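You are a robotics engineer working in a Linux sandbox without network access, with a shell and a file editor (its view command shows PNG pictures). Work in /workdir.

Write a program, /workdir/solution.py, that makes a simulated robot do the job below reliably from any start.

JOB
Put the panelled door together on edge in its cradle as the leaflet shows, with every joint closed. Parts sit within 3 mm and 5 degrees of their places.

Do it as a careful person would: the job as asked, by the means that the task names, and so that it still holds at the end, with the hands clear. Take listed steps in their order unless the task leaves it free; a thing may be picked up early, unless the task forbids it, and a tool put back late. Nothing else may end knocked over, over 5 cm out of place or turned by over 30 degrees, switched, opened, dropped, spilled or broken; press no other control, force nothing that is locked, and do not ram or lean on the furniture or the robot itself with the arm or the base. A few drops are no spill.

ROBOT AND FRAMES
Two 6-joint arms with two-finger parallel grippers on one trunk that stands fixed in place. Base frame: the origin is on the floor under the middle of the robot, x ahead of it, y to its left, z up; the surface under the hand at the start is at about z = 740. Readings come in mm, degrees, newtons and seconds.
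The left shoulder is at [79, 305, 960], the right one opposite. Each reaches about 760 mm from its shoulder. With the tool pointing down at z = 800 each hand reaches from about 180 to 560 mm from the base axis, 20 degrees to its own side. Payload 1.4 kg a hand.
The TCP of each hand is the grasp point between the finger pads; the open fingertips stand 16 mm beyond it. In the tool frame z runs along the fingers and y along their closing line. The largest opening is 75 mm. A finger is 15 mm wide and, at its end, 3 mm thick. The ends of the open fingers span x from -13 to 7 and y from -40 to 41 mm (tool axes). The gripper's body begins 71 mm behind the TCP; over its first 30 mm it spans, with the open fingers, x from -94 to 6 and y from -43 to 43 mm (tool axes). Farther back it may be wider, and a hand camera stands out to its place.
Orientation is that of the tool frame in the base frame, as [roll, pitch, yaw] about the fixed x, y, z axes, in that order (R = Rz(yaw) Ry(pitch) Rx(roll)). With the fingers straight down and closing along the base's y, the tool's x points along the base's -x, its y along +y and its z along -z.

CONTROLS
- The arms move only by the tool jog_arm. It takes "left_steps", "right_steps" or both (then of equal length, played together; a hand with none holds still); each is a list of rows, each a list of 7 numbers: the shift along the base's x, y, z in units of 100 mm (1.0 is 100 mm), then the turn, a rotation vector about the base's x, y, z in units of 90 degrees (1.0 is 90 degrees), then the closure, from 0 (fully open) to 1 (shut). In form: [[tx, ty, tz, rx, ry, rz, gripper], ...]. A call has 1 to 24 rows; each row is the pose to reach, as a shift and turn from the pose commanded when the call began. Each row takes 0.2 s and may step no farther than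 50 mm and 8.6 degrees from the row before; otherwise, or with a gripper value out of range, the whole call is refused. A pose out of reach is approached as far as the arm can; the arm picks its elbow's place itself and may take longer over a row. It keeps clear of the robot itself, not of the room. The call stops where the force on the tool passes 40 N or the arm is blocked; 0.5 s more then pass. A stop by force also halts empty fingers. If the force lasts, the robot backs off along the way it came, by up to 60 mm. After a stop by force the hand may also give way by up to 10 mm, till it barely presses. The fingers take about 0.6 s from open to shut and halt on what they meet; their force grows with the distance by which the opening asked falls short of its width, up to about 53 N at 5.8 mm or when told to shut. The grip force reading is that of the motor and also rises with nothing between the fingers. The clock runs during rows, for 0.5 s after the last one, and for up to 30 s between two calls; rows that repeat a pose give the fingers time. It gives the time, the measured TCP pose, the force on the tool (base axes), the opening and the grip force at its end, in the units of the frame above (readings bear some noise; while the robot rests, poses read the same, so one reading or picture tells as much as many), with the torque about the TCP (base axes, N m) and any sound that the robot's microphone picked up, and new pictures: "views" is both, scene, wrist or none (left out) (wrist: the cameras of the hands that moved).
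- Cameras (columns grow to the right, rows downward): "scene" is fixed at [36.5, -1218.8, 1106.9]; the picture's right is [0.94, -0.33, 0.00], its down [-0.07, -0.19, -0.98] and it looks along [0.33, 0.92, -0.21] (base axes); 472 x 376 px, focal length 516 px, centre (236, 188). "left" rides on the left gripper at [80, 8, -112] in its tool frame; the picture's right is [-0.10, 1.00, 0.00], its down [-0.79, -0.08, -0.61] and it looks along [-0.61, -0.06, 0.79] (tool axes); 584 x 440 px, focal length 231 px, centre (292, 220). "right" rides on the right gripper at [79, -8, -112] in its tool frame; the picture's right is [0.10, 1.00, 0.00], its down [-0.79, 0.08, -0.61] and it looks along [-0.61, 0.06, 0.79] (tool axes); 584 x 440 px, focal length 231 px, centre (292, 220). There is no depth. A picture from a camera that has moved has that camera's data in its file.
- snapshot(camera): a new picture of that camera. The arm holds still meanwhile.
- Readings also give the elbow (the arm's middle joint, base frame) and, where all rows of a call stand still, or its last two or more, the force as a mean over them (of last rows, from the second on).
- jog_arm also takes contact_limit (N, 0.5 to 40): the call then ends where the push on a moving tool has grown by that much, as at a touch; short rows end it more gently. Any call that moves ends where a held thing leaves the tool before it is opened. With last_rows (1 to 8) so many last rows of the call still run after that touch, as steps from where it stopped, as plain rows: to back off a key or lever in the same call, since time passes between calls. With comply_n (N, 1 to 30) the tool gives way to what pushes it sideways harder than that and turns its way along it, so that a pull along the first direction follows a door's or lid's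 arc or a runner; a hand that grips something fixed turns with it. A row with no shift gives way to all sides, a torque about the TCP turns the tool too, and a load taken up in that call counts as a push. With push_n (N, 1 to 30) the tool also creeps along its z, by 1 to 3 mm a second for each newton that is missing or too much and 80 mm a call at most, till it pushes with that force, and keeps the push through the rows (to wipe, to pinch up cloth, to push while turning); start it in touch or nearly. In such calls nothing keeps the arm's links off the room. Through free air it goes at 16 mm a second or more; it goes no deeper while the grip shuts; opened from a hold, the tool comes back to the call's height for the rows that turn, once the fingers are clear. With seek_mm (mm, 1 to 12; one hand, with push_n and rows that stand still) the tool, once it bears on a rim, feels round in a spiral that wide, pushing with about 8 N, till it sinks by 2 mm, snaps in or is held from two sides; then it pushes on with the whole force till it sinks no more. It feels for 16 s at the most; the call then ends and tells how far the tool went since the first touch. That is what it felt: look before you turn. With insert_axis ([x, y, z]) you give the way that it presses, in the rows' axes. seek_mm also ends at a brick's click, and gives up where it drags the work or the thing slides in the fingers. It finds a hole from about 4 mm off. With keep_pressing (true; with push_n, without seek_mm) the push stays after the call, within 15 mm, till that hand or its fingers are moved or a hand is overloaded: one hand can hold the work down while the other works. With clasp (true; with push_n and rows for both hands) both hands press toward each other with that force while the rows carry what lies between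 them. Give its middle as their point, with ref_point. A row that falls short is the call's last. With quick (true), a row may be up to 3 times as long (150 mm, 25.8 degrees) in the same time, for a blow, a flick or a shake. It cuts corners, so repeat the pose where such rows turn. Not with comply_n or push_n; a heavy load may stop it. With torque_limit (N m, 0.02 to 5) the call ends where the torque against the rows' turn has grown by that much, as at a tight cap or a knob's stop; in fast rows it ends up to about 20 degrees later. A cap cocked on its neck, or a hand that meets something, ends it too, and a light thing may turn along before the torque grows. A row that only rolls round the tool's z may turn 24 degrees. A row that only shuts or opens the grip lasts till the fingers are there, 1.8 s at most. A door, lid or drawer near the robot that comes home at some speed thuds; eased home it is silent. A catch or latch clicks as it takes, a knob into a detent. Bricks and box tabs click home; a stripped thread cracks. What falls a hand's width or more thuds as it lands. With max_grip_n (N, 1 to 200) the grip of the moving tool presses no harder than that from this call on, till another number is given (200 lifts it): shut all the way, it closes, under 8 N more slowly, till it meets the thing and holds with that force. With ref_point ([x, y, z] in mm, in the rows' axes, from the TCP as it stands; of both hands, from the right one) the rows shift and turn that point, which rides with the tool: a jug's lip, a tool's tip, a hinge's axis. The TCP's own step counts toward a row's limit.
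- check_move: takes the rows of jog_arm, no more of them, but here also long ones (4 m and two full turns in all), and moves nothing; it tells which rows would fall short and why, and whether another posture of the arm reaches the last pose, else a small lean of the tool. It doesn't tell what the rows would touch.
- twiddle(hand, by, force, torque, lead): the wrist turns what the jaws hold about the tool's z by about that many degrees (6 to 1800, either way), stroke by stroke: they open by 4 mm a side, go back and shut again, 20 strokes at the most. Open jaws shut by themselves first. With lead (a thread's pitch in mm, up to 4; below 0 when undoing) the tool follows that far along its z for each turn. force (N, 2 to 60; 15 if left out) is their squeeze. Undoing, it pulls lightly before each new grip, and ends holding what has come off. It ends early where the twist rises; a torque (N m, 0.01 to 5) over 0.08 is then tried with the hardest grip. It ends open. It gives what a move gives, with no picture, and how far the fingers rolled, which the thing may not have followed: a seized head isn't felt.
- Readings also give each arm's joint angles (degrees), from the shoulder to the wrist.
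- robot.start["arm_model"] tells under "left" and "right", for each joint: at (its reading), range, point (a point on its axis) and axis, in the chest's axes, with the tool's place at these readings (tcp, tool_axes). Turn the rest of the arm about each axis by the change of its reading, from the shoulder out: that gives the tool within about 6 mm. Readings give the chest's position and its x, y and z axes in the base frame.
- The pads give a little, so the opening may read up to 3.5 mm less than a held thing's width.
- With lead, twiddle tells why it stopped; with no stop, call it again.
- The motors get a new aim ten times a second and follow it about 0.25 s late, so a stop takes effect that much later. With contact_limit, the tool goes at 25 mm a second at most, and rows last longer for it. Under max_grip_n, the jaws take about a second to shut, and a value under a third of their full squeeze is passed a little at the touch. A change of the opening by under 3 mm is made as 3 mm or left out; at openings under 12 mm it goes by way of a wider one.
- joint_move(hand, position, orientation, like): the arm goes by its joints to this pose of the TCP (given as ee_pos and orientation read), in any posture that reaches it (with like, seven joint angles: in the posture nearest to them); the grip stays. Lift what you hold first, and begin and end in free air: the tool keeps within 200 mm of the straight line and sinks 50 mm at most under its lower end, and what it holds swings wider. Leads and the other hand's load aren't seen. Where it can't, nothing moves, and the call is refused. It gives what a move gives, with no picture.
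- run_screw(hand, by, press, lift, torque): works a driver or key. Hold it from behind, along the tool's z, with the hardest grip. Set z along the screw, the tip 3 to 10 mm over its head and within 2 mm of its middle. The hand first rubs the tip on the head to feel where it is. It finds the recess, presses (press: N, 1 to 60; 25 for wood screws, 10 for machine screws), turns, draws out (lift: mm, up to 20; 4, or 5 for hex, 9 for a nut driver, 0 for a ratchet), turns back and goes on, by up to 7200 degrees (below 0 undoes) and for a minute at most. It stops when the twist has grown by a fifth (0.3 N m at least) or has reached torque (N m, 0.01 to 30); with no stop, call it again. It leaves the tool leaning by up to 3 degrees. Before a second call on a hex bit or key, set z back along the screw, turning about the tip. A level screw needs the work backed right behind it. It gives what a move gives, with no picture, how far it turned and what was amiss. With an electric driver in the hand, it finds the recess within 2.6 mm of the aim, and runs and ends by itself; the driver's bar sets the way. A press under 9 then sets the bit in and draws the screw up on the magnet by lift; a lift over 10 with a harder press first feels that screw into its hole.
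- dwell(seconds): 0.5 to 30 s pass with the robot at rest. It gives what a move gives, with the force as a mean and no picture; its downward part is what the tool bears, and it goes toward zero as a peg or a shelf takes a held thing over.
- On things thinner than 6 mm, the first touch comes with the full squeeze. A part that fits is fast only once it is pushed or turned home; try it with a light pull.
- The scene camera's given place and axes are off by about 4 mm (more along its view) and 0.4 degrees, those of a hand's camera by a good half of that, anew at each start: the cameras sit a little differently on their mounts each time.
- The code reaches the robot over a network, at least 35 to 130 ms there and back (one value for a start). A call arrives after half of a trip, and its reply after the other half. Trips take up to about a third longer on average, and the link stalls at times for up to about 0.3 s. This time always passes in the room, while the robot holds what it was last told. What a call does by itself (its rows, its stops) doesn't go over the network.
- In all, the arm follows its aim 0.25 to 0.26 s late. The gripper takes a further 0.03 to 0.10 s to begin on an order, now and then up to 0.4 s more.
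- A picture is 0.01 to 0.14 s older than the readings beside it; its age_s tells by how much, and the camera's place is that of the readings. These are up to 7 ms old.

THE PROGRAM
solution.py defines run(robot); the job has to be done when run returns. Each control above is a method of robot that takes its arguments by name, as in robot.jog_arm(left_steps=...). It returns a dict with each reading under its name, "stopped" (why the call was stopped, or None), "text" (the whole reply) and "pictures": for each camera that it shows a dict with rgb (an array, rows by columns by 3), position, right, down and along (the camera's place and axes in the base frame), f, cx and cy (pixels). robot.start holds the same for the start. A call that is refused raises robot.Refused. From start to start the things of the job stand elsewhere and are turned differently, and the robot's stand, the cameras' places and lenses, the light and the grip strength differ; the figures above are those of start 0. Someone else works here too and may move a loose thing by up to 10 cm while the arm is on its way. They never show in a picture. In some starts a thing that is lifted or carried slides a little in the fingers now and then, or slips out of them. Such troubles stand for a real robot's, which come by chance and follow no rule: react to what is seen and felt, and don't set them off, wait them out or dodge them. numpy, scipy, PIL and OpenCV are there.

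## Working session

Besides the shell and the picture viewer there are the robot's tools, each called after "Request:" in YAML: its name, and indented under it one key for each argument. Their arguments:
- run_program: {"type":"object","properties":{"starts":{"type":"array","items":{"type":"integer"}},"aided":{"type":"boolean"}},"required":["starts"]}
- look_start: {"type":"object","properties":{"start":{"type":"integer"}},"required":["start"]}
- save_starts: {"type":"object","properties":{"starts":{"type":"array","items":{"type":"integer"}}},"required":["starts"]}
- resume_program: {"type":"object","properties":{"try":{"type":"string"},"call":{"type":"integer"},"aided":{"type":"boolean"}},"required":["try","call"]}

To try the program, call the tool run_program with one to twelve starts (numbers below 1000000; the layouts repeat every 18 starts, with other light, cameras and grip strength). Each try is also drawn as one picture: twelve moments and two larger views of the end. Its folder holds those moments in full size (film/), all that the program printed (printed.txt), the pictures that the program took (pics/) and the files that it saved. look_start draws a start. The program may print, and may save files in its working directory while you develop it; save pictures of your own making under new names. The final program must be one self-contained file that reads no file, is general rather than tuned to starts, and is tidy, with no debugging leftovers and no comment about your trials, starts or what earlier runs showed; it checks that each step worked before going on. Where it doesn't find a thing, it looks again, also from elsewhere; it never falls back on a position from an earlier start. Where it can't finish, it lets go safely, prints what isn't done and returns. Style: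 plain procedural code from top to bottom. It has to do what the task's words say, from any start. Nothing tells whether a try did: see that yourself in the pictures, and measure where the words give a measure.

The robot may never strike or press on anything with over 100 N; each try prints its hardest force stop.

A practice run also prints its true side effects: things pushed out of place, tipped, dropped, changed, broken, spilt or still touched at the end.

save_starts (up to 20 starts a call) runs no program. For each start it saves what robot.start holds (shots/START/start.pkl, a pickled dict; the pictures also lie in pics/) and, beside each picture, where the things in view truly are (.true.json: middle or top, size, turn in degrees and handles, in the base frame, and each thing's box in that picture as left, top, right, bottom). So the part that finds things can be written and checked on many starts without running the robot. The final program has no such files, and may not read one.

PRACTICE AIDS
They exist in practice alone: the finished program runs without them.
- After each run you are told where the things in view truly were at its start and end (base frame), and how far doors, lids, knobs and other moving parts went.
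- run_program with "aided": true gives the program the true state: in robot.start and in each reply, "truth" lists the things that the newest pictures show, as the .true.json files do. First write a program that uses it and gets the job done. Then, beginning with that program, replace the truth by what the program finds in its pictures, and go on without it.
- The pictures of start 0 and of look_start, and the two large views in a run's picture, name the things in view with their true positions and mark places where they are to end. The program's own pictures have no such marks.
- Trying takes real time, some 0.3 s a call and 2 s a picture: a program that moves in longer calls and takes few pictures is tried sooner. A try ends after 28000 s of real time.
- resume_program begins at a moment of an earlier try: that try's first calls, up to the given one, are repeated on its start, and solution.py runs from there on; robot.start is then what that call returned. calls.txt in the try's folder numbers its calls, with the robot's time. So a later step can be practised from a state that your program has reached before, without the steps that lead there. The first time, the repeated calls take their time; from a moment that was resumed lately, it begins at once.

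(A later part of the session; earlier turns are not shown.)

```bash
cd /workdir; cat src/g_work.py dev/ex10.py dev/watch.py dev/hook.py dev/build.py
```

```text
# ---------------------------------------------------------------- taking parts

SEATS = {"bottom stile": pose(None, (0, 0, 30)), "first rail": pose(None, (0, 122, 117)),
         "second rail": FLIPS[1] @ pose(None, (0, 122, 117)), "muntin": pose(None, (0, 0, 117)),
         "first panel": pose(None, (0, 60, 117)), "second panel": pose(None, (0, -60, 117)),
         "top stile": pose(None, (0, 0, 204))}


def seat(S, name):
    return where(S, "cradle") @ SEATS[name]


def close_on(S, name, hand, G):
    """Brings a hand to the pose G on a part and shuts it. Tells whether it has the part."""
    width, planned = GRIP_WIDTH[KINDS[name]], where(S, name)
    set_fingers(S, hand, width + 18)
    travel(S, hand, solve(S, hand, backed(planned @ G, 45)))
    for distance in (22, 0):
        view = look(S, hand)
        if name in STICKS + STILES and not S.things[name].hand and name not in S.missing:
            along = EY if name in STILES else EZ
            refit(S, view, name, pose(None, np.outer((-18, -9, 9, 18), along)), np.r_[0.1 + 3 * along, 0.1, 0.1, 0.1])
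        if name in S.missing or np.linalg.norm((where(S, name) - planned)[:3, 3]) > 14:
            return False
        settle(S, hand, backed(where(S, name) @ G, distance), 1.5)
    set_fingers(S, hand, 0)
    if 0.33 * width < S.arms[hand].width < width + 2.5 and (name in PANELS or S.arms[hand].width > width - 5.5):
        return True
    set_fingers(S, hand, width + 18)
    glide(S, hand, backed(hand_pose(S, hand), 45))
    return False


def hold(S, name, hand, G, flip):
    """Notes that a part now lies between a hand's pads, and renames its sides by the flip."""
    T = hand_pose(S, hand)
    off = inv(T) @ where(S, name) @ G
    off = twist(np.r_[off[:3, 3], turn_of(off)] * (1, 0, 1, 0, 1, 0))
    define(S, name, T @ off @ inv(G) @ flip, (2.5, 0.4, 2.5, 1, 1.5, 0.7), hand_state(S, hand)[1], hand, T)
    S.arms[hand].holds, S.in_holder = name, S.in_holder - {name}


def fetch(S, name):
    """Picks a part up, and gives the plan for it."""
    for _ in range(5):
        find_missing(S)
        plan = plan_part(S, name, seat(S, name))
        if plan is None:
            raise Trouble(f"no hand can bring the {name} to its place")
        hand = plan.taker
        park(S, OTHER[hand])
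        if close_on(S, name, hand, plan.take):
            hold(S, name, hand, plan.take, plan.flip if plan.putter == hand else pose())
            glide(S, hand, shifted(hand_pose(S, hand), 30 * EZ))
            look(S, hand)
            return plan
    raise Trouble(f"I can't get hold of the {name}")


def hand_over(S, name, plan):
    giver, taker, G = plan.taker, plan.putter, plan.flip @ plan.put
    travel(S, giver, solve(S, giver, plan.place @ grip_of(S, name)))
    if not close_on(S, name, taker, G):
        raise Trouble(f"the {taker} hand didn't get the {name}")
    hold(S, name, taker, G, plan.flip)
    S.arms[giver].holds = None
    set_fingers(S, giver, GRIP_WIDTH[KINDS[name]] + 18)
    glide(S, giver, backed(hand_pose(S, giver), 55))
    look(S, giver)
    park(S, giver)


# ---------------------------------------------------------------- mating parts

def offset(S, name, point):
    """How far a point of a part is from its place, in the door's axes."""
    return where(S, "cradle")[:3, :3].T @ (apply(where(S, name), point) - apply(seat(S, name), point))


def raised(S, name, up, aside=(0, 0)):
    return shifted(seat(S, name), where(S, "cradle")[:3, :3] @ (*aside, up))


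def leaning(goal, pivot, shift, lean):
    """A part's pose, turned about its pivot and shifted from its goal, both in the goal's axes."""
    return goal @ pose(rot(lean), np.add(pivot, shift)) @ pose(None, -np.asarray(pivot, float))


def place(S, name, T, within=1.0, point=(0, 0, 0)):
    """Brings a held part through free air to a pose."""
    grip = grip_of(S, name)
    settle(S, S.things[name].hand, T @ grip, within, apply(inv(grip), point))


def press(S, name, poses, force, point):
    """Leads a held part through poses while it pushes with a force at one of its points."""
    hand, grip = S.things[name].hand, grip_of(S, name)
    Q = postures(S, hand, [T @ grip for T in poses])
    torque = np.degrees(np.asarray(force, float) @ jacobian(hand, S.arms[hand].q, apply(where(S, name), point))[:3]) / 1000
    return send(S, hand, lead(S, hand, Q) + torque / STIFFNESS)


def slide(S, name, T, force=(0, 0, 0), steps=4, point=(0, 0, 0)):
    return press(S, name, [between(where(S, name), T, min(k / steps, 1)) for k in range(1, steps + 3)], force, point)


def bring(S, name, plan):
    """Carries a part to over its seat, and sets the other hand to watch. Gives the hands whose cameras see it."""
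    hand, kind = plan.putter, KINDS[name]
    grip, half = grip_of(S, name), MODELS[kind]["high"][0, 1]
    above = leaning(seat(S, name), foot_of(name), (0, 0, DEPTH[kind] + 26), (0, -LEAN.get(kind, 0), 0))
    travel(S, hand, solve(S, hand, above @ grip))
    loosen(S, name, (2, 0.1, 2, 0.3, 2, 0.3), hand_pose(S, hand))
    look(S, hand)
    points = apply(raised(S, name, DEPTH[kind]), foot_of(name) + np.array(
        [(x, y, z) for x in (-11, 11) for y in (-half, 0, half) for z in (-8, 2, 25)]))
    across = np.cross(EZ, points.mean(0) - camera_state(S, {"hand": hand})[0][:3, 3])
    faces = 0.9 * np.outer(BOTH, across / np.linalg.norm(across)) + 0.44 * EZ
    lowest = raised(S, name, plan.height) @ grip
    later = [body for T in (lowest, withdrawn(kind, lowest)) for body in arm_bodies(S, hand, solve(S, hand, T))]
    try:
        go_look(S, [OTHER[hand]], points, 130 + half / 3, 330, faces, later)
    except NoWay:
        return [hand]
    return [hand, OTHER[hand]]


def watch(S, eyes):
    for hand in eyes:
        look(S, hand)


def cradle_stile(S, name, eyes):
    """Leads the stile into the cradle, which has no chamfer: one edge first, against an end and a side, then upright."""
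    corner = np.array([-10, 140, -18])

    def at(roll, pitch, x, y, z):
        return leaning(seat(S, name), corner, (x - 0.5, 0.5 - y, z), (-pitch, -roll, 0))

    for up in (29, 25):
        place(S, name, at(16, 3, 4.5, 8, up), 1.5, corner)
        watch(S, eyes)
    for T, force, steps in (((16, 3, 4, 8, 15), (0, 0, -1), 3), ((16, 3, 2, -2, 15.5), (0, 6, -0.5), 4),
                            ((16, -0.5, 2, -2, 15.5), (0, 5, -2), 4), ((16, 0, -2, -1, 15.5), (-2, 3, -2), 3),
                            ((0, 0, -1, 0, 11), (-2, 1, -2), 8), ((0, 0, 0.5, 0.5, -1), (0, 0, -6), 6)):
        slide(S, name, at(*T), force, steps, corner * EZ)
    watch(S, eyes)
    return ends(S, name)[:, 2].max() < DEPTH[name] - 5


def wiggle(S, name, T, push, sway=2.5):
    """Pushes a part down toward a pose while the push circles, so that it slips off edges."""
    angles = np.arange(12) * np.pi / 3
    forces = np.c_[sway * np.cos(angles), sway * np.sin(angles), np.full(12, -push)]
    return press(S, name, [T] * 14, [*forces, -push * EZ, -push * EZ], foot_of(name))


def ends(S, name):
    """How far the two ends of a part's lower edge are from their places."""
    half = min(MODELS[KINDS[name]]["high"][0, 1], 122) * (name not in STICKS)
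    return np.array([offset(S, name, foot_of(name) + s * half * EY) for s in BOTH])


def poke(S, name, bias, swing):
    """Lifts a part and sets it down on its mates. Each joint takes a run-up, so that it lags alike each time."""
    hand, grip, depth = S.things[name].hand, grip_of(S, name), DEPTH[KINDS[name]]
    top = depth + (28 if name in PANELS else 11)
    rise = np.linspace(0, top - ends(S, name)[:, 2].min(), 4)[1:]
    heights = [top, top, *np.arange(top, depth + 4, -4), *(depth + np.array([3, 1, -1, -3, -5, -6, -6, -6]))]
    poses = [shifted(where(S, name), up * EZ) for up in rise]
    poses += [leaning(seat(S, name), foot_of(name), bias[:3] + up * EZ, bias[3:]) for up in heights]
    Q = postures(S, hand, [T @ grip for T in poses])
    Q[3:5] += swing
    send(S, hand, lead(S, hand, Q))


def enter(S, name, eyes):
    """Sets a part onto its mates, and corrects the aim by where it lands. Tells whether it has gone in."""
    hand, depth, foot = S.things[name].hand, DEPTH[KINDS[name]], foot_of(name)
    swing = np.where(jacobian(hand, S.arms[hand].q, apply(where(S, name), foot))[2] > -0.01, 0.7, -0.7)
    bias, lags = np.zeros(6), []
    for k in range(7):
        poke(S, name, bias, swing)
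        lags.append(np.r_[offset(S, name, foot)[:2], 0, turn_of(inv(seat(S, name)) @ where(S, name))] - bias)
        bias = -np.clip(np.mean(lags[-2:] if k > 1 else lags[-1:], 0), -8, 8)
        watch(S, eyes)
        off = ends(S, name)
        if off[:, 2].max() > depth - 3 and (np.abs(off[:, :2]).max() < 2 or off[:, 2].min() < depth - 1.5):
            wiggle(S, name, raised(S, name, depth - 4), *((7, 2.5) if name in STICKS else (4, 1.5)))
            watch(S, eyes)
        off = ends(S, name)
        if off[:, 2].max() < depth - 3 and np.abs(off[:, :2]).max() < (5 if name in STICKS else 12):
            return True
    return False


def let_go(S, name):
    """Eases the push on a part, opens the fingers and draws the hand away."""
    hand, kind = S.things[name].hand, KINDS[name]
    arm = S.arms[hand]
    send(S, hand, [arm.q + arm.sag] * 2)
    T, rows = thing_state(S, name)
    define(S, name, T, 0.3, rows)
    arm.holds = None
    set_fingers(S, hand, GRIP_WIDTH[kind] + 14)
    send(S, hand, lead(S, hand, postures(S, hand, line(hand_pose(S, hand), withdrawn(kind, hand_pose(S, hand)), 6))))


def lower(S, name, plan, eyes):
    """Leads a part that has entered down to where the hand lets it go. Tells whether it has got there."""
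    if name in PANELS:
        for up in np.linspace(DEPTH["panel"], plan.height, 5)[1:]:
            slide(S, name, raised(S, name, up), (0, 0, -0.5), 6)
            watch(S, eyes)
        return ends(S, name)[:, 2].max() < plan.height + 8
    slide(S, name, raised(S, name, -1), (0, 0, -4), 4)
    for push in (12, 18, 24):
        wiggle(S, name, raised(S, name, -1), push)
        slide(S, name, raised(S, name, 0), (0, 0, -2), 1)
        watch(S, eyes)
        if np.all(np.abs(ends(S, name)) < (3, 3, 1.5)):
            return True
    return False


def draw_out(S, name, eyes):
    """Lifts a part straight out of its seat."""
    for pull in (0, 3, 6):
        up = DEPTH[KINDS[name]] + 8 - ends(S, name)[:, 2].min()
        if up > 5:
            slide(S, name, shifted(where(S, name), up * EZ), pull * EZ, int(up / 8) + 2)
            watch(S, eyes[:pull])


def put_in(S, name, plan):
    eyes = bring(S, name, plan)
    mate = cradle_stile if name == "bottom stile" else enter
    for _ in range(4):
        if mate(S, name, eyes) and lower(S, name, plan, eyes):
            break
        draw_out(S, name, eyes)
    else:
        raise Trouble(f"the {name} doesn't go in")
    let_go(S, name)
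    define(S, name, seat(S, name), (0.3, 0.3, 0.3, 0.1, 0.2, 0.1), thing_state(S, "cradle")[1])
    S.done.append(name)
    watch(S, eyes)
    park_both(S)
def _ex(S):
    _G.verbose=0
    if S.missing: survey(S);_mark(S,'survey');sort_sticks(S);_mark(S,'sorted')
    for name in SEATS:
        if name in S.done: continue
        if not S.things[name].hand: S.plan=fetch(S,name);_mark(S,'fetched '+name)
        plan=S.plan
        if S.things[name].hand!=plan.putter: hand_over(S,name,plan);_mark(S,'handed')
        put_in(S,name,plan);_mark(S,'done '+name)
def run(robot): _main(robot,_ex,1200,_STATE)
import os as _os, threading as _th, time as _time, sys as _sys, signal as _sig
class _Timeout(BaseException): pass
def _watchdog(limit):
    def f():
        t0=_time.monotonic()
        e=_th.Event()
        while _time.monotonic()-t0<limit+40: e.wait(2)
        print('WATCHDOG kill',flush=True); _os._exit(3)
    _th.Thread(target=f,daemon=True).start()
    def g(*a): raise _Timeout()
    try:
        _sig.signal(_sig.SIGALRM,g); _sig.alarm(int(limit))
    except Exception as e: print('no alarm',e)


import pickle as _pickle, copy as _copy, traceback as _tb
np.set_printoptions(precision=2,suppress=True,linewidth=200)
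_LOG=[];_G=SimpleNamespace(out=None,calls=0,t=0,cpu0=0,S=None)
def P(*a):
    if _G.out is None: _G.out=open('out.txt','w')
    print(f'[{_G.calls}]',*a,file=_G.out,flush=True)
def _dump(S):
    d={k:v for k,v in vars(S).items() if k!='robot'}
    return _pickle.dumps(d)
class _Spy:
    def __init__(s,r): s.r=r;s.start=r.start;s.Refused=r.Refused
    def __getattr__(s,n):
        f=getattr(s.r,n)
        def g(**k):
            st=_dump(_G.S) if _G.S is not None else None
            r=f(**k);_G.calls+=1;_G.t=r.get('t',_G.t)
            if st is not None and not r.get('pictures'): st=_pickle.dumps({a:b for a,b in _pickle.loads(st).items() if a!='P'})
            _LOG.append(dict(n=_G.calls,name=n,args=k,reply=r,S=st))
            if r.get('stopped'): P('STOPPED',r['stopped'])
            return r
        return g
def _mark(S,tag):
    P('MARK',tag,f't={_G.t} cpu={_time.process_time()-_G.cpu0:.0f} real={_time.monotonic()-_G.t0:.0f}')
    open(f'state_{_G.calls}.pkl','wb').write(_dump(S))
def _main(robot,f,limit,state=None):
    _watchdog(limit);_G.cpu0=_time.process_time();_G.t0=_time.monotonic()
    spy=_Spy(robot)
    if state is not None: _G.calls=state[0];S=SimpleNamespace(robot=spy,**_pickle.loads(state[1]))
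    else: S=new_state(spy)
    _G.S=S
    for a in S.arms.values(): a.lash=getattr(a,'lash',a.side)
    try: f(S)
    except BaseException as e:
        P(_tb.format_exc());print('EXC',repr(e)[:200])
    _mark(S,'end')
    _pickle.dump(_LOG,open('log.pkl','wb'))
    _sig.alarm(0)
_look0=look
def look(S,hand):
    v=_look0(S,hand)
    P('look',hand,' '.join(f"{n[:3]}{n[-3:]}:{a}/{b:.2f}" for n,(a,b) in v['seen'].items()),'LOST '+','.join(v['lost']) if v['lost'] else '')
    _LOG[-1]['after']=_dump(S)
    return v
_refit0=refit
def refit(S,view,name,*a):
    T=where(S,name);b=view['seen'].get(name);_refit0(S,view,name,*a)
    if view['seen'].get(name) is not b: P('REFIT',name,'%.2f>%.2f'%(b[1] if b else 0,view['seen'][name][1]),(inv(T)@where(S,name))[:3,3].round(1),turn_of(inv(T)@where(S,name)).round(1))
_move0=move
def move(S,hand,Q):
    _move0(S,hand,Q);a=S.arms[hand]
    if getattr(_G,'verbose',1): P('move',hand,len(Q),'err',Q[-1]-a.q,'sag',a.sag)
def rel(S,name,point=(0,0,0)):
    T=inv(seat(S,name))@where(S,name)
    return "d=%.1f %.1f %.1f t=%.1f %.1f %.1f"%(*(apply(T,point)-point),*turn_of(T))
def force(S,h):
    r=[l['reply'] for l in _LOG if l['name']!='snapshot'][-1]
    return "F=%.0f %.0f %.0f w=%.1f"%(*(r.get(h+"_mean force") or r[h+"_force"]),r[h+"_width"])
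def desc(o):
    T=o.goal@o.put;z=T[:3,2]
    return f"{o.taker[0]}{o.putter[0]} c{o.cost:.1f} p{o.put[1,3]:.0f},{o.put[2,3]:.0f} dir{np.degrees(np.arctan2(z[1],z[0])):.0f}/{np.degrees(np.arccos(-z[2])):.0f} h{o.height}"
def _wrap(n,after):
    f=globals()[n]
    def g(S,*a,**k):
        r=f(S,*a,**k);after(S,r,*a,**k);return r
    globals()[n]=g
def _held(S): return ' | '.join(rel(S,a.holds,foot_of(a.holds))+' '+force(S,h) for h,a in S.arms.items() if a.holds)
_wrap('place',lambda S,r,*a,**k:P('place',_held(S)))
_wrap('press',lambda S,r,n,ps,F,p,**k:P('press',np.array(F,float).reshape(-1,3)[-1],_held(S)))
_wrap('poke',lambda S,r,n,b,*a:P('poke',b.round(1),_held(S)))
_wrap('watch',lambda S,r,*a,**k:P('   watch',_held(S)))
_wrap('plan_part',lambda S,r,n,*a,**k:P('plan',n,desc(r) if r else None))
_wrap('hold',lambda S,r,n,h,*a,**k:P('hold',n,h,force(S,h)))
import sys,glob,base64,zlib
# build.py EXPERIMENT [RUN CALL]
src=''.join(open(f).read() for f in sorted(glob.glob('/workdir/src/*.py')))
if sys.argv[1]=='final': open('/workdir/solution.py','w').write(src);sys.exit()
st='_STATE=None\n'
if len(sys.argv)>2:
    b=open(f'/workdir/runs/{sys.argv[2]}/state_{sys.argv[3]}.pkl','rb').read()
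    st=f'import base64,zlib\n_STATE=({sys.argv[3]},zlib.decompress(base64.b64decode("{base64.b64encode(zlib.compress(b)).decode()}")))\n'
open('/workdir/solution.py','w').write(src+'\n'+open('/workdir/dev/watch.py').read()+open('/workdir/dev/hook.py').read()+st+open(f'/workdir/dev/{sys.argv[1]}.py').read())
```

```bash
cd /workdir; cat src/b_see.py src/c_world.py
```

```text
# ---------------------------------------------------------------- edges of box models in a picture

GAMMA = 2.2


def blocks(boxes, stuff="robot"):
    """A body made of boxes (x0, x1, y0, y1, z0, z1)."""
    boxes = np.array(boxes, float).reshape(-1, 3, 2)
    return {"low": boxes.min(-1), "high": boxes.max(-1), "stuff": stuff}


def solid(boxes, stuff, rims=(), blunt=np.inf):
    """A body with points along its edges and along further rims, none farther than blunt from z = 0."""
    model = blocks(boxes, stuff)
    lines = [(np.array(a, float), np.array(b, float), False) for a, b in rims]
    for low, high in zip(model["low"], model["high"]):
        for k in range(3):
            for a, b in ((low, low), (low, high), (high, low), (high, high)):
                corner = np.where(np.arange(3) == (k + 1) % 3, a, b)
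                lines.append((np.where(np.arange(3) == k, low, corner), np.where(np.arange(3) == k, high, corner), True))
    found = []
    for start, end, boxed in lines:
        length = np.linalg.norm(end - start)
        t = (end - start) / length
        s = np.arange(0.5, length, 1.0)
        P = start + s[:, None] * t
        keep = np.abs(P[:, 2]) < blunt
        if boxed:
            u, v = np.roll(t, 1) * 0.02, np.roll(t, 2) * 0.02
            Q = P[:, None, None] + np.array([u + v, u - v, v - u, -u - v])[:, None]
            keep &= np.all((Q > model["low"]) & (Q < model["high"]), -1).any(-1).sum(-1) % 2 == 1
        found.append((P[keep], np.tile(t, (keep.sum(), 1)), np.minimum(s, length - s)[keep]))
    model["points"], model["tangents"], model["room"] = (np.concatenate(a) for a in zip(*found))
    return model


def gripper_mask(hand, opening, shape):
    """Where a hand's camera sees its own gripper."""
    s = np.clip(opening / 75.0, 0, 1)
    outlines = [([(291, 187), (292, 210), (290, 335), (245, 335), (221, 299), (228, 279), (279, 213)],
                 [(230, 192), (236, 210), (235, 335), (187, 350), (123, 305), (135, 287), (215, 215)]),
                ([(292, 187), (304, 212), (350, 270), (366, 316), (345, 360), (303, 300), (291, 200)],
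                 [(357, 182), (377, 206), (452, 259), (488, 307), (440, 364), (367, 300), (353, 195)]),
                ([(188, 305), (360, 298), (360, 340), (180, 340)], [(300, 300), (480, 290), (440, 340), (300, 340)]),
                ([(187, 335), (428, 326), (438, 386), (383, 441), (224, 441), (186, 398), (173, 378)],) * 2]
    mask = np.zeros(shape[:2], np.uint8)
    for shut, wide in outlines:
        cv2.fillPoly(mask, [np.round((1 - s) * np.array(shut) + s * np.array(wide)).astype(np.int32)], 1)
    mask = cv2.dilate(mask, cv2.getStructuringElement(cv2.MORPH_ELLIPSE, (19, 19)))
    return (mask if hand == "left" else mask[:, ::-1]) > 0


def camera_pose(picture):
    u, _, vt = np.linalg.svd(np.array([picture["right"], picture["down"], picture["along"]]).T)
    return pose(u @ vt, picture["position"])


def project(view, X):
    return view["f"] * X[..., :2] / np.maximum(X[..., 2:], 1.0) + view["centre"]


def cast(scene, rays):
    """Depth, index of the thing and face normal where rays from the camera first meet the scene."""
    depth, thing, normal = np.full(len(rays), np.inf), np.full(len(rays), -1), np.zeros((len(rays), 3))
    for k, (model, T) in enumerate(scene):
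        origin = -T[:3, :3].T @ T[:3, 3]
        d = 1.0 / (rays @ T[:3, :3] + 1e-12)[:, None]
        a, b = (model["low"] - origin) * d, (model["high"] - origin) * d
        near = np.minimum(a, b)
        enter = near.max(-1)
        enter[(enter > np.maximum(a, b).min(-1)) | (enter < 0)] = np.inf
        box = enter.argmin(1)
        first = enter[np.arange(len(rays)), box]
        hit = np.flatnonzero(first < depth)
        depth[hit], thing[hit] = first[hit], k
        normal[hit] = T[:3, :3].T[near[hit, box[hit]].argmax(-1)]
    return depth, thing, normal


def visible_edges(view, scene, wanted, spacing=5.0):
    """Points on the edges that should show. The scene lists (model, pose in the camera's frame)."""
    height, width = view["mask"].shape
    found = []
    for k in wanted:
        model, T = scene[k]
        X, t = apply(T, model["points"]), model["tangents"] @ T[:3, :3].T
        uv = project(view, X)
        step = project(view, X + t) - uv
        speed = np.linalg.norm(step, axis=1) + 1e-9
        i = np.flatnonzero((X[:, 2] > 15) & np.all((uv > 4) & (uv < (width - 5, height - 5)), 1)
                           & (model["room"] * speed > 1.5))
        i = i[~view["mask"][uv[i, 1].astype(int), uv[i, 0].astype(int)]]
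        i = i[np.diff(np.floor(np.cumsum(speed[i]) / spacing), prepend=-1) > 0]
        found.append((np.full(len(i), k), i, X[i], uv[i], step[i] / speed[i, None]))
    thing, index, X, uv, along = (np.concatenate(a) for a in zip(*found))
    across = np.c_[-along[:, 1], along[:, 0]]
    pixels = np.vstack([uv, uv - 1.2 * across, uv + 1.2 * across])
    depth, hit, normal = cast(scene, np.c_[(pixels - view["centre"]) / view["f"], np.ones(len(pixels))])
    depth, hit, normal = depth.reshape(3, -1), hit.reshape(3, -1), normal.reshape(3, -1, 3)
    stuff = np.array([m["stuff"] for m, _ in scene] + [""])[hit]
    alike = (stuff[1] == stuff[2]) & (np.abs((normal[1] * normal[2]).sum(1)) > 0.9)
    rim = np.abs(depth[1] - X[:, 2]) + np.abs(depth[2] - X[:, 2]) < 0.1 * X[:, 2]
    keep = (depth[0] > X[:, 2] - 0.7) & ((hit[1] == thing) | (hit[2] == thing)) & (~alike | rim)
    keep &= (stuff[1] != "robot") & (stuff[2] != "robot")
    outward = (stuff[2] == "table").astype(float) - (stuff[1] == "table")
    edges = {"thing": thing, "index": index, "X": X, "uv": uv, "across": across, "outward": outward}
    return {key: value[keep] for key, value in edges.items()}


def edge_profiles(view, edges, reach):
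    """How much of an edge the picture shows at each half pixel across the expected edges."""
    s = np.arange(-reach - 0.5, reach + 0.51, 0.5)
    across = edges["across"]
    along = np.c_[across[:, 1], -across[:, 0]]
    grid = (edges["uv"][:, None] + s[:, None] * across[:, None]).astype(np.float32)
    strips = [cv2.remap(view["light"], grid + np.float32(a * along[:, None]), None, cv2.INTER_CUBIC,
                        borderMode=cv2.BORDER_REPLICATE) for a in (-1.6, 0.0, 1.6)]
    light = sum(strips) / 3
    colour = 255 * np.maximum(light, 0) ** (1 / GAMMA)
    gradient = np.linalg.norm(light[:, 2:] - light[:, :-2], axis=-1)
    contrast = np.linalg.norm(colour[:, 4:] - colour[:, :-4], axis=-1) / (1.2 + colour[:, 2:-2].mean(-1) / 55)
    redness = (colour[..., 0] - colour[..., 1]) / (colour.sum(-1) + 40)
    redness = np.pad(redness, ((0, 0), (3, 3)), "edge")
    drop = (redness[:, :-8] - redness[:, 8:]) * edges["outward"][:, None]
    trust = np.where(edges["outward"][:, None] != 0, np.clip(0.6 + 14 * drop, 0.05, 1.2), 0.8)
    hidden = cv2.remap(view["mask"].astype(np.uint8), grid[:, 1:-1].copy(), None, cv2.INTER_NEAREST,
                       borderMode=cv2.BORDER_CONSTANT, borderValue=1) > 0
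    left, middle, right = gradient[:, :-2], gradient[:, 1:-1], gradient[:, 2:]
    peak = (middle > left) & (middle >= right) & (contrast > 3) & ~hidden[:, 1:-1]
    peak &= middle > 0.3 * cv2.dilate(gradient, np.ones((1, 9), np.uint8))[:, 1:-1]
    place = s[2:-2] + 0.25 * (left - right) / np.minimum(left - 2 * middle + right, -1e-9) * peak
    strength = peak * trust[:, 1:-1] * contrast ** 2 / (contrast ** 2 + 100)
    return place, strength


def nearest_edges(place, strength, blur):
    """For each expected offset, the offset of the likeliest edge and how well it fits."""
    rows = np.arange(len(place))[:, None]
    top = np.argsort(-strength, 1)[:, :8]
    at, weight = place[rows, top], strength[rows, top]
    s = (np.arange(place.shape[1]) - (place.shape[1] - 1) / 2) * 0.5
    fit = weight[:, None] / (1 + ((at[:, None] - s[:, None]) / blur) ** 2) ** 2
    best = fit.argmax(-1)
    return at[rows, best], fit.max(-1)


def edge_jacobian(view, edges):
    """Pixels across each edge per mm of shift and per degree of turn about the camera, in its axes."""
    X, n = edges["X"], edges["across"]
    g = np.c_[n, -(n * X[:, :2]).sum(1) / X[:, 2]] * (view["f"] / X[:, 2:])
    return np.c_[g, np.radians(np.cross(X, g))]


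def align(view, edges, J, known, tries, reach):
    """The best change of unit-variance parameters, now at known, for edges that move by J per unit of them."""
    place, strength = edge_profiles(view, edges, reach)
    rows = np.arange(len(J))
    spread = np.percentile(np.linalg.norm(J, axis=1), 80)
    E = np.random.default_rng(0).normal(size=(tries, J.shape[1])) * min(1.1, reach / 2.5 / spread)
    E[0] = 0
    for blur in [b for b in (6.0, 3.0) if b < reach / 2] + [1.6, 0.9]:
        at, fit = nearest_edges(place, strength, blur)
        for _ in range(4):
            cell = np.round(2 * E @ J.T + (place.shape[1] - 1) / 2).astype(int)
            inside = (cell >= 0) & (cell < place.shape[1])
            cell = np.clip(cell, 0, place.shape[1] - 1)
            target, quality = at[rows, cell], fit[rows, cell] * inside
            weight = quality / (0.7 * blur) ** 2
            score = quality.sum(1) - 0.5 * ((E + known) ** 2).sum(1)
            H = (J.T * weight[:, None]) @ J + np.eye(J.shape[1])
            E = np.linalg.solve(H, ((weight * target) @ J - known)[..., None])[..., 0]
        order = np.argsort(-score)
        result = E[order[0]], H[order[0]], quality[order[0]]
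        E = E[order[:max(1, len(E) // 2)]]
    return result


def sample(view, image, X):
    """An image's values at points of the camera's frame, and whether the camera sees there."""
    uv = project(view, X).astype(np.float32).reshape(-1, X.shape[-2], 2)
    values = cv2.remap(image, uv, None, cv2.INTER_LINEAR)
    hidden = cv2.remap(view["mask"].astype(np.uint8), uv, None, cv2.INTER_NEAREST, borderValue=1)
    return values.reshape(X.shape[:-1] + image.shape[2:]), (hidden.reshape(X.shape[:-1]) == 0) & (X[..., 2] > 10)


# ---------------------------------------------------------------- the things, and what is known of them and the arms

TABLE = 740.0
STAND = (-150, 155, -460, 460, 600, 865)
BOTH = (1, -1)
STILE_RIMS = np.array([((x * half, s * y0, 18), (x * half, s * y1, 18)) for x in BOTH for s in BOTH
                       for half, y0, y1 in ((4.2, 0, 8.5), (3.3, 8.5, 112), (4.2, 112, 132))]
                      + [((-4.2, s * 132, 18), (4.2, s * 132, 18)) for s in BOTH])
MODELS = {
    "cradle": solid([(-40, 40, -170, 170, 0, 12)] + [(-26, 26, s * 140.5, s * 156, 12, 34) for s in BOTH]
                    + [(x * 10.5, x * 26, s * 96, s * 140.5, 12, 34) for x in BOTH for s in BOTH], "beech"),
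    "bottom stile": solid([(-10, 10, -140, 140, -18, 18)], "ash", STILE_RIMS),
    "top stile": solid([(-10, 10, -140, 140, -18, 18)], "ash", -STILE_RIMS),
    "rail": solid([(-10, 10, -18, 18, -69, 69)] + [(-4, 4, -10, 10, s * 69, s * 87) for s in BOTH], "ash",
                  [((x * 3.3, -18, -69), (x * 3.3, -18, 69)) for x in BOTH], 85),
    "muntin": solid([(-10, 10, -16, 16, -69, 69)] + [(-4, 4, -8.5, 8.5, s * 69, s * 87) for s in BOTH], "ash",
                    [((x * 3.3, s * 16, -69), (x * 3.3, s * 16, 69)) for x in BOTH for s in BOTH], 85),
    "panel": solid([(-3, 3, -50, 50, -75, 75), (-5.5, 5.5, -36, 36, -58, 58)], "walnut"),
    "holder": solid([(-48, 48, -65, 65, 0, 25)], "beech"),
    "leaflet": solid([(0, 1, -210, 210, 0, 305)], "paper"),
}
KINDS = {name: name.removeprefix("first ").removeprefix("second ") for name in (
    "cradle", "bottom stile", "top stile", "first rail", "second rail", "muntin", "holder", "first panel",
    "second panel", "leaflet")}
STILES = ("bottom stile", "top stile")
RAILS = ("first rail", "second rail")
STICKS = RAILS + ("muntin",)
PANELS = ("first panel", "second panel")

# Each arm's errors: joint offsets, backlash, scatter from move to move, bending per N m, its foot, its camera.
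OFFSET, PLAY, WOBBLE, BENDING, FOOT, MOUNT = (slice(6 * k, 6 * k + 6) for k in range(6))
ARM_MEAN = np.r_[np.zeros(6), -0.15, -0.04, 0, 0, -0.1, -0.1, np.zeros(6), 0, 0.02, 0, 0.3, 0.2, 0, np.zeros(12)]
ARM_SIGMA = np.r_[[1.8] * 6, [0.08] * 6, 0.06, 0.07, 0.07, 0.1, 0.1, 0.1, 0, 0.05, 0.05, 0.25, 0.25, 0,
                  3, 3, 3, 1.0, 1.0, 0, 2, 2, 3, 0.25, 0.25, 0.25]
ARM_AT = {"left": np.arange(36), "right": np.arange(36, 72)}
THING_AT = {name: np.arange(6) + 72 + 6 * k for k, name in enumerate(KINDS)}
STATES = 72 + 6 * len(KINDS)
STIFFNESS = np.radians([80.0, 80.0, 80.0, 10.0, 10.0, 10.0])
FRICTION = np.array([0.35, 1.0, 0.95, 0.8, 0.7, 0.75])


def new_state(robot):
    S = SimpleNamespace(robot=robot, things={}, arms={}, missing=set(KINDS), in_holder=set(PANELS), done=[], looks=0,
                        left_end=400.0, x=np.zeros(STATES), P=np.zeros((STATES, STATES)))
    for hand in HANDS:
        at = ARM_AT[hand]
        S.x[at], S.P[at, at] = ARM_MEAN, ARM_SIGMA ** 2
        q, picture = ik(hand, read_pose(robot.start, hand)), robot.start["pictures"][hand]
        lens = {"f": picture["f"], "centre": np.array([picture["cx"], picture["cy"]]) - 0.5, "shape": np.shape(picture["rgb"])}
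        S.arms[hand] = SimpleNamespace(q=q, aim=q, side=np.zeros(6), lash=np.zeros(6), sag=np.zeros(6),
                                       friction=FRICTION.copy(), closure=0.0, width=robot.start[hand + "_width"], holds=None,
                                       mount=inv(fk(hand, q)) @ camera_pose(picture), lens=lens)
    return S


def fork(S):
    """A copy of the state to try something on."""
    return SimpleNamespace(**{**vars(S), "things": dict(S.things), "x": S.x.copy(), "P": S.P.copy()})


def note_posture(S, hand, q):
    arm, at = S.arms[hand], ARM_AT[hand][WOBBLE]
    if np.abs(q - arm.q).max() > 0.25:
        S.x[at] = S.P[at] = S.P[:, at] = 0
        S.P[at, at] = ARM_SIGMA[WOBBLE] ** 2
    arm.lash = np.where(np.abs(q - arm.q) > 2, arm.side, np.clip(arm.lash + (q - arm.q) / 0.16, -1, 1))
    arm.q = q


def take_readings(S, reply):
    for hand, arm in S.arms.items():
        note_posture(S, hand, ik(hand, read_pose(reply, hand)))
        arm.width = reply[hand + "_width"]


def foot_pose(S, hand):
    foot = pose(None, (60.0, 300.0 * SIDE[hand], 900.0))
    return foot @ twist(S.x[ARM_AT[hand]][FOOT]) @ inv(foot), foot


def bent(S, hand, q):
    """True joint angles for these readings."""
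    errors = S.x[ARM_AT[hand]]
    return q + errors[OFFSET] + errors[BENDING] * gravity(hand, q)


def solve(S, hand, T):
    """The joint readings at which the tool truly has these poses."""
    true = ik(hand, inv(foot_pose(S, hand)[0]) @ T)
    return 2 * true - bent(S, hand, true)


def strain(S, hand):
    """Torque (N m) with which each joint presses on the work."""
    arm = S.arms[hand]
    beyond = arm.aim - arm.q - arm.sag
    return STIFFNESS * (beyond - np.clip(beyond, -1.3 * FRICTION, 1.3 * FRICTION))


def hand_state(S, hand):
    """The tool's true pose, and how it moves with each error."""
    arm, at = S.arms[hand], ARM_AT[hand]
    errors = S.x[at]
    load = gravity(hand, arm.q) - strain(S, hand)
    q = arm.q + errors[OFFSET] + errors[PLAY] * arm.lash + errors[WOBBLE] + errors[BENDING] * load
    base, foot = foot_pose(S, hand)
    J = adjoint(base) @ jacobian(hand, q, np.zeros(3))
    rows = np.zeros((6, STATES))
    rows[:, at[:30]] = np.hstack([J, J * arm.lash, J, J * load, adjoint(foot)])
    return base @ fk(hand, q), rows


def thing_state(S, name):
    thing = S.things[name]
    T, rows = hand_state(S, thing.hand) if thing.hand else (pose(), np.zeros((6, STATES)))
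    T = T @ thing.T @ twist(S.x[THING_AT[name]])
    rows[:, THING_AT[name]] = adjoint(T)
    return T, rows


def camera_state(S, view):
    T, rows = hand_state(S, view["hand"])
    at = ARM_AT[view["hand"]][MOUNT]
    T = T @ S.arms[view["hand"]].mount @ twist(S.x[at])
    rows[:, at] = adjoint(T)
    return T, rows


def hand_pose(S, hand):
    return hand_state(S, hand)[0]


def where(S, name):
    return thing_state(S, name)[0]


def grip_of(S, name):
    """The pose of the tool that holds a part, in the part's frame."""
    return inv(where(S, name)) @ hand_pose(S, S.things[name].hand)


def loosen(S, name, sigma, frame=None):
    """Allows for an unknown shift and turn of a thing, in the given frame or in base axes about its middle."""
    T = where(S, name)
    A = adjoint(inv(T) @ (pose(None, T[:3, 3]) if frame is None else frame)) * sigma
    S.P[np.ix_(THING_AT[name], THING_AT[name])] += A @ A.T


def define(S, name, T, sigma, rows=0.0, hand=None, frame=None):
    """Gives a thing a pose whose error follows the rows, and is otherwise as large as sigma."""
    carrier, carried = hand_state(S, hand) if hand else (pose(), np.zeros((6, STATES)))
    F = np.eye(STATES)
    F[THING_AT[name]] = adjoint(inv(T)) @ (rows - carried)
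    S.P, S.x[THING_AT[name]] = F @ S.P @ F.T, 0
    S.things[name] = SimpleNamespace(T=inv(carrier) @ T, hand=hand)
    loosen(S, name, sigma, frame)


def gripper_body(width):
    steps = ((-13, 6, 9, 16), (-19, 9, 1, 9), (-27, 12, -8, 1), (-38, 15, -18, -8), (-52, 18, -29, -18),
             (-72, 22, -42, -29), (-94, 28, -71, -42))
    boxes = [(x, 7, s * width / 2, s * (width / 2 + y), z0, z1) for x, y, z0, z1 in steps for s in BOTH]
    return blocks(boxes + [(-94, 8, -48, 48, -101, -61), (-79, -9, -36, 36, -200, -101), (-9, 105, -24, 24, -141, -106)])


def arm_bodies(S, hand, q=None):
    """An arm as boxes: gripper, wrist, forearm and upper arm."""
    points, axes, T = chain(hand, bent(S, hand, S.arms[hand].q if q is None else q))
    base = foot_pose(S, hand)[0]
    bodies = [(gripper_body(S.arms[hand].width), base @ T)]
    for k in (3, 2, 1):
        along = points[k + 1] - points[k]
        length = np.linalg.norm(along)
        R = np.array([along / length, axes[1], np.cross(along / length, axes[1])]).T
        bodies.append((blocks([(-35, length + 35, -45, 45, -40, 103 if k == 3 else 40)]), base @ pose(R, points[k])))
    return bodies


def scene_from(S, view, C):
    """The known things, then the other arm and the room, in the frame of the camera at C."""
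    bodies = [(MODELS[KINDS[name]], where(S, name)) for name in S.things] + arm_bodies(S, OTHER[view["hand"]])
    room = [(blocks([STAND]), pose()), (blocks([(100, 860, -650, 900, 700, TABLE - 3)], "table"), pose())]
    return [(model, inv(C) @ T) for model, T in bodies + room]


def fit(S, view, names, limit=40):
    """Fits the named things to a picture. Gives the new x and P, and each thing's count and quality of edges."""
    start, order = S.x, list(S.things)
    values, vectors = np.linalg.eigh(S.P)
    root, e = vectors * np.sqrt(np.maximum(values, 0)), np.zeros(STATES)
    result = start, S.P, {}
    for step in range(5):
        C, camera_rows = camera_state(S, view)
        edges = visible_edges(view, scene_from(S, view, C), [order.index(name) for name in names], 5.0 if step else 7.0)
        if len(edges["uv"]) < 10:
            break
        pixels, A = edge_jacobian(view, edges) @ adjoint(inv(C)), np.zeros((len(edges["uv"]), STATES))
        for name in names:
            own = edges["thing"] == order.index(name)
            A[own] = pixels[own] @ ((thing_state(S, name)[1] - camera_rows) @ root)
        values, vectors = np.linalg.eigh(A.T @ A)
        V = vectors[:, -max(1, (values > 0.02).sum()):]
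        reach = int(np.clip(3 * np.percentile(np.linalg.norm(A, axis=1), 80), 4, (limit, 8, 4, 4, 4)[step]))
        change, H, quality = align(view, edges, A @ V, e @ V, 1 if reach == 4 else reach ** 2 // 6, reach)
        e = V @ (e @ V + change)
        S.x = start + root @ e
        gain = root @ V
        seen = {name: quality[edges["thing"] == order.index(name)] for name in names}
        result = (S.x, S.P - gain @ (np.eye(len(H)) - np.linalg.inv(H)) @ gain.T,
                  {name: (len(q), q.mean()) for name, q in seen.items() if len(q)})
        if step and np.abs(A @ V @ change).max() < 0.7:
            break
    S.x = start
    return result
```

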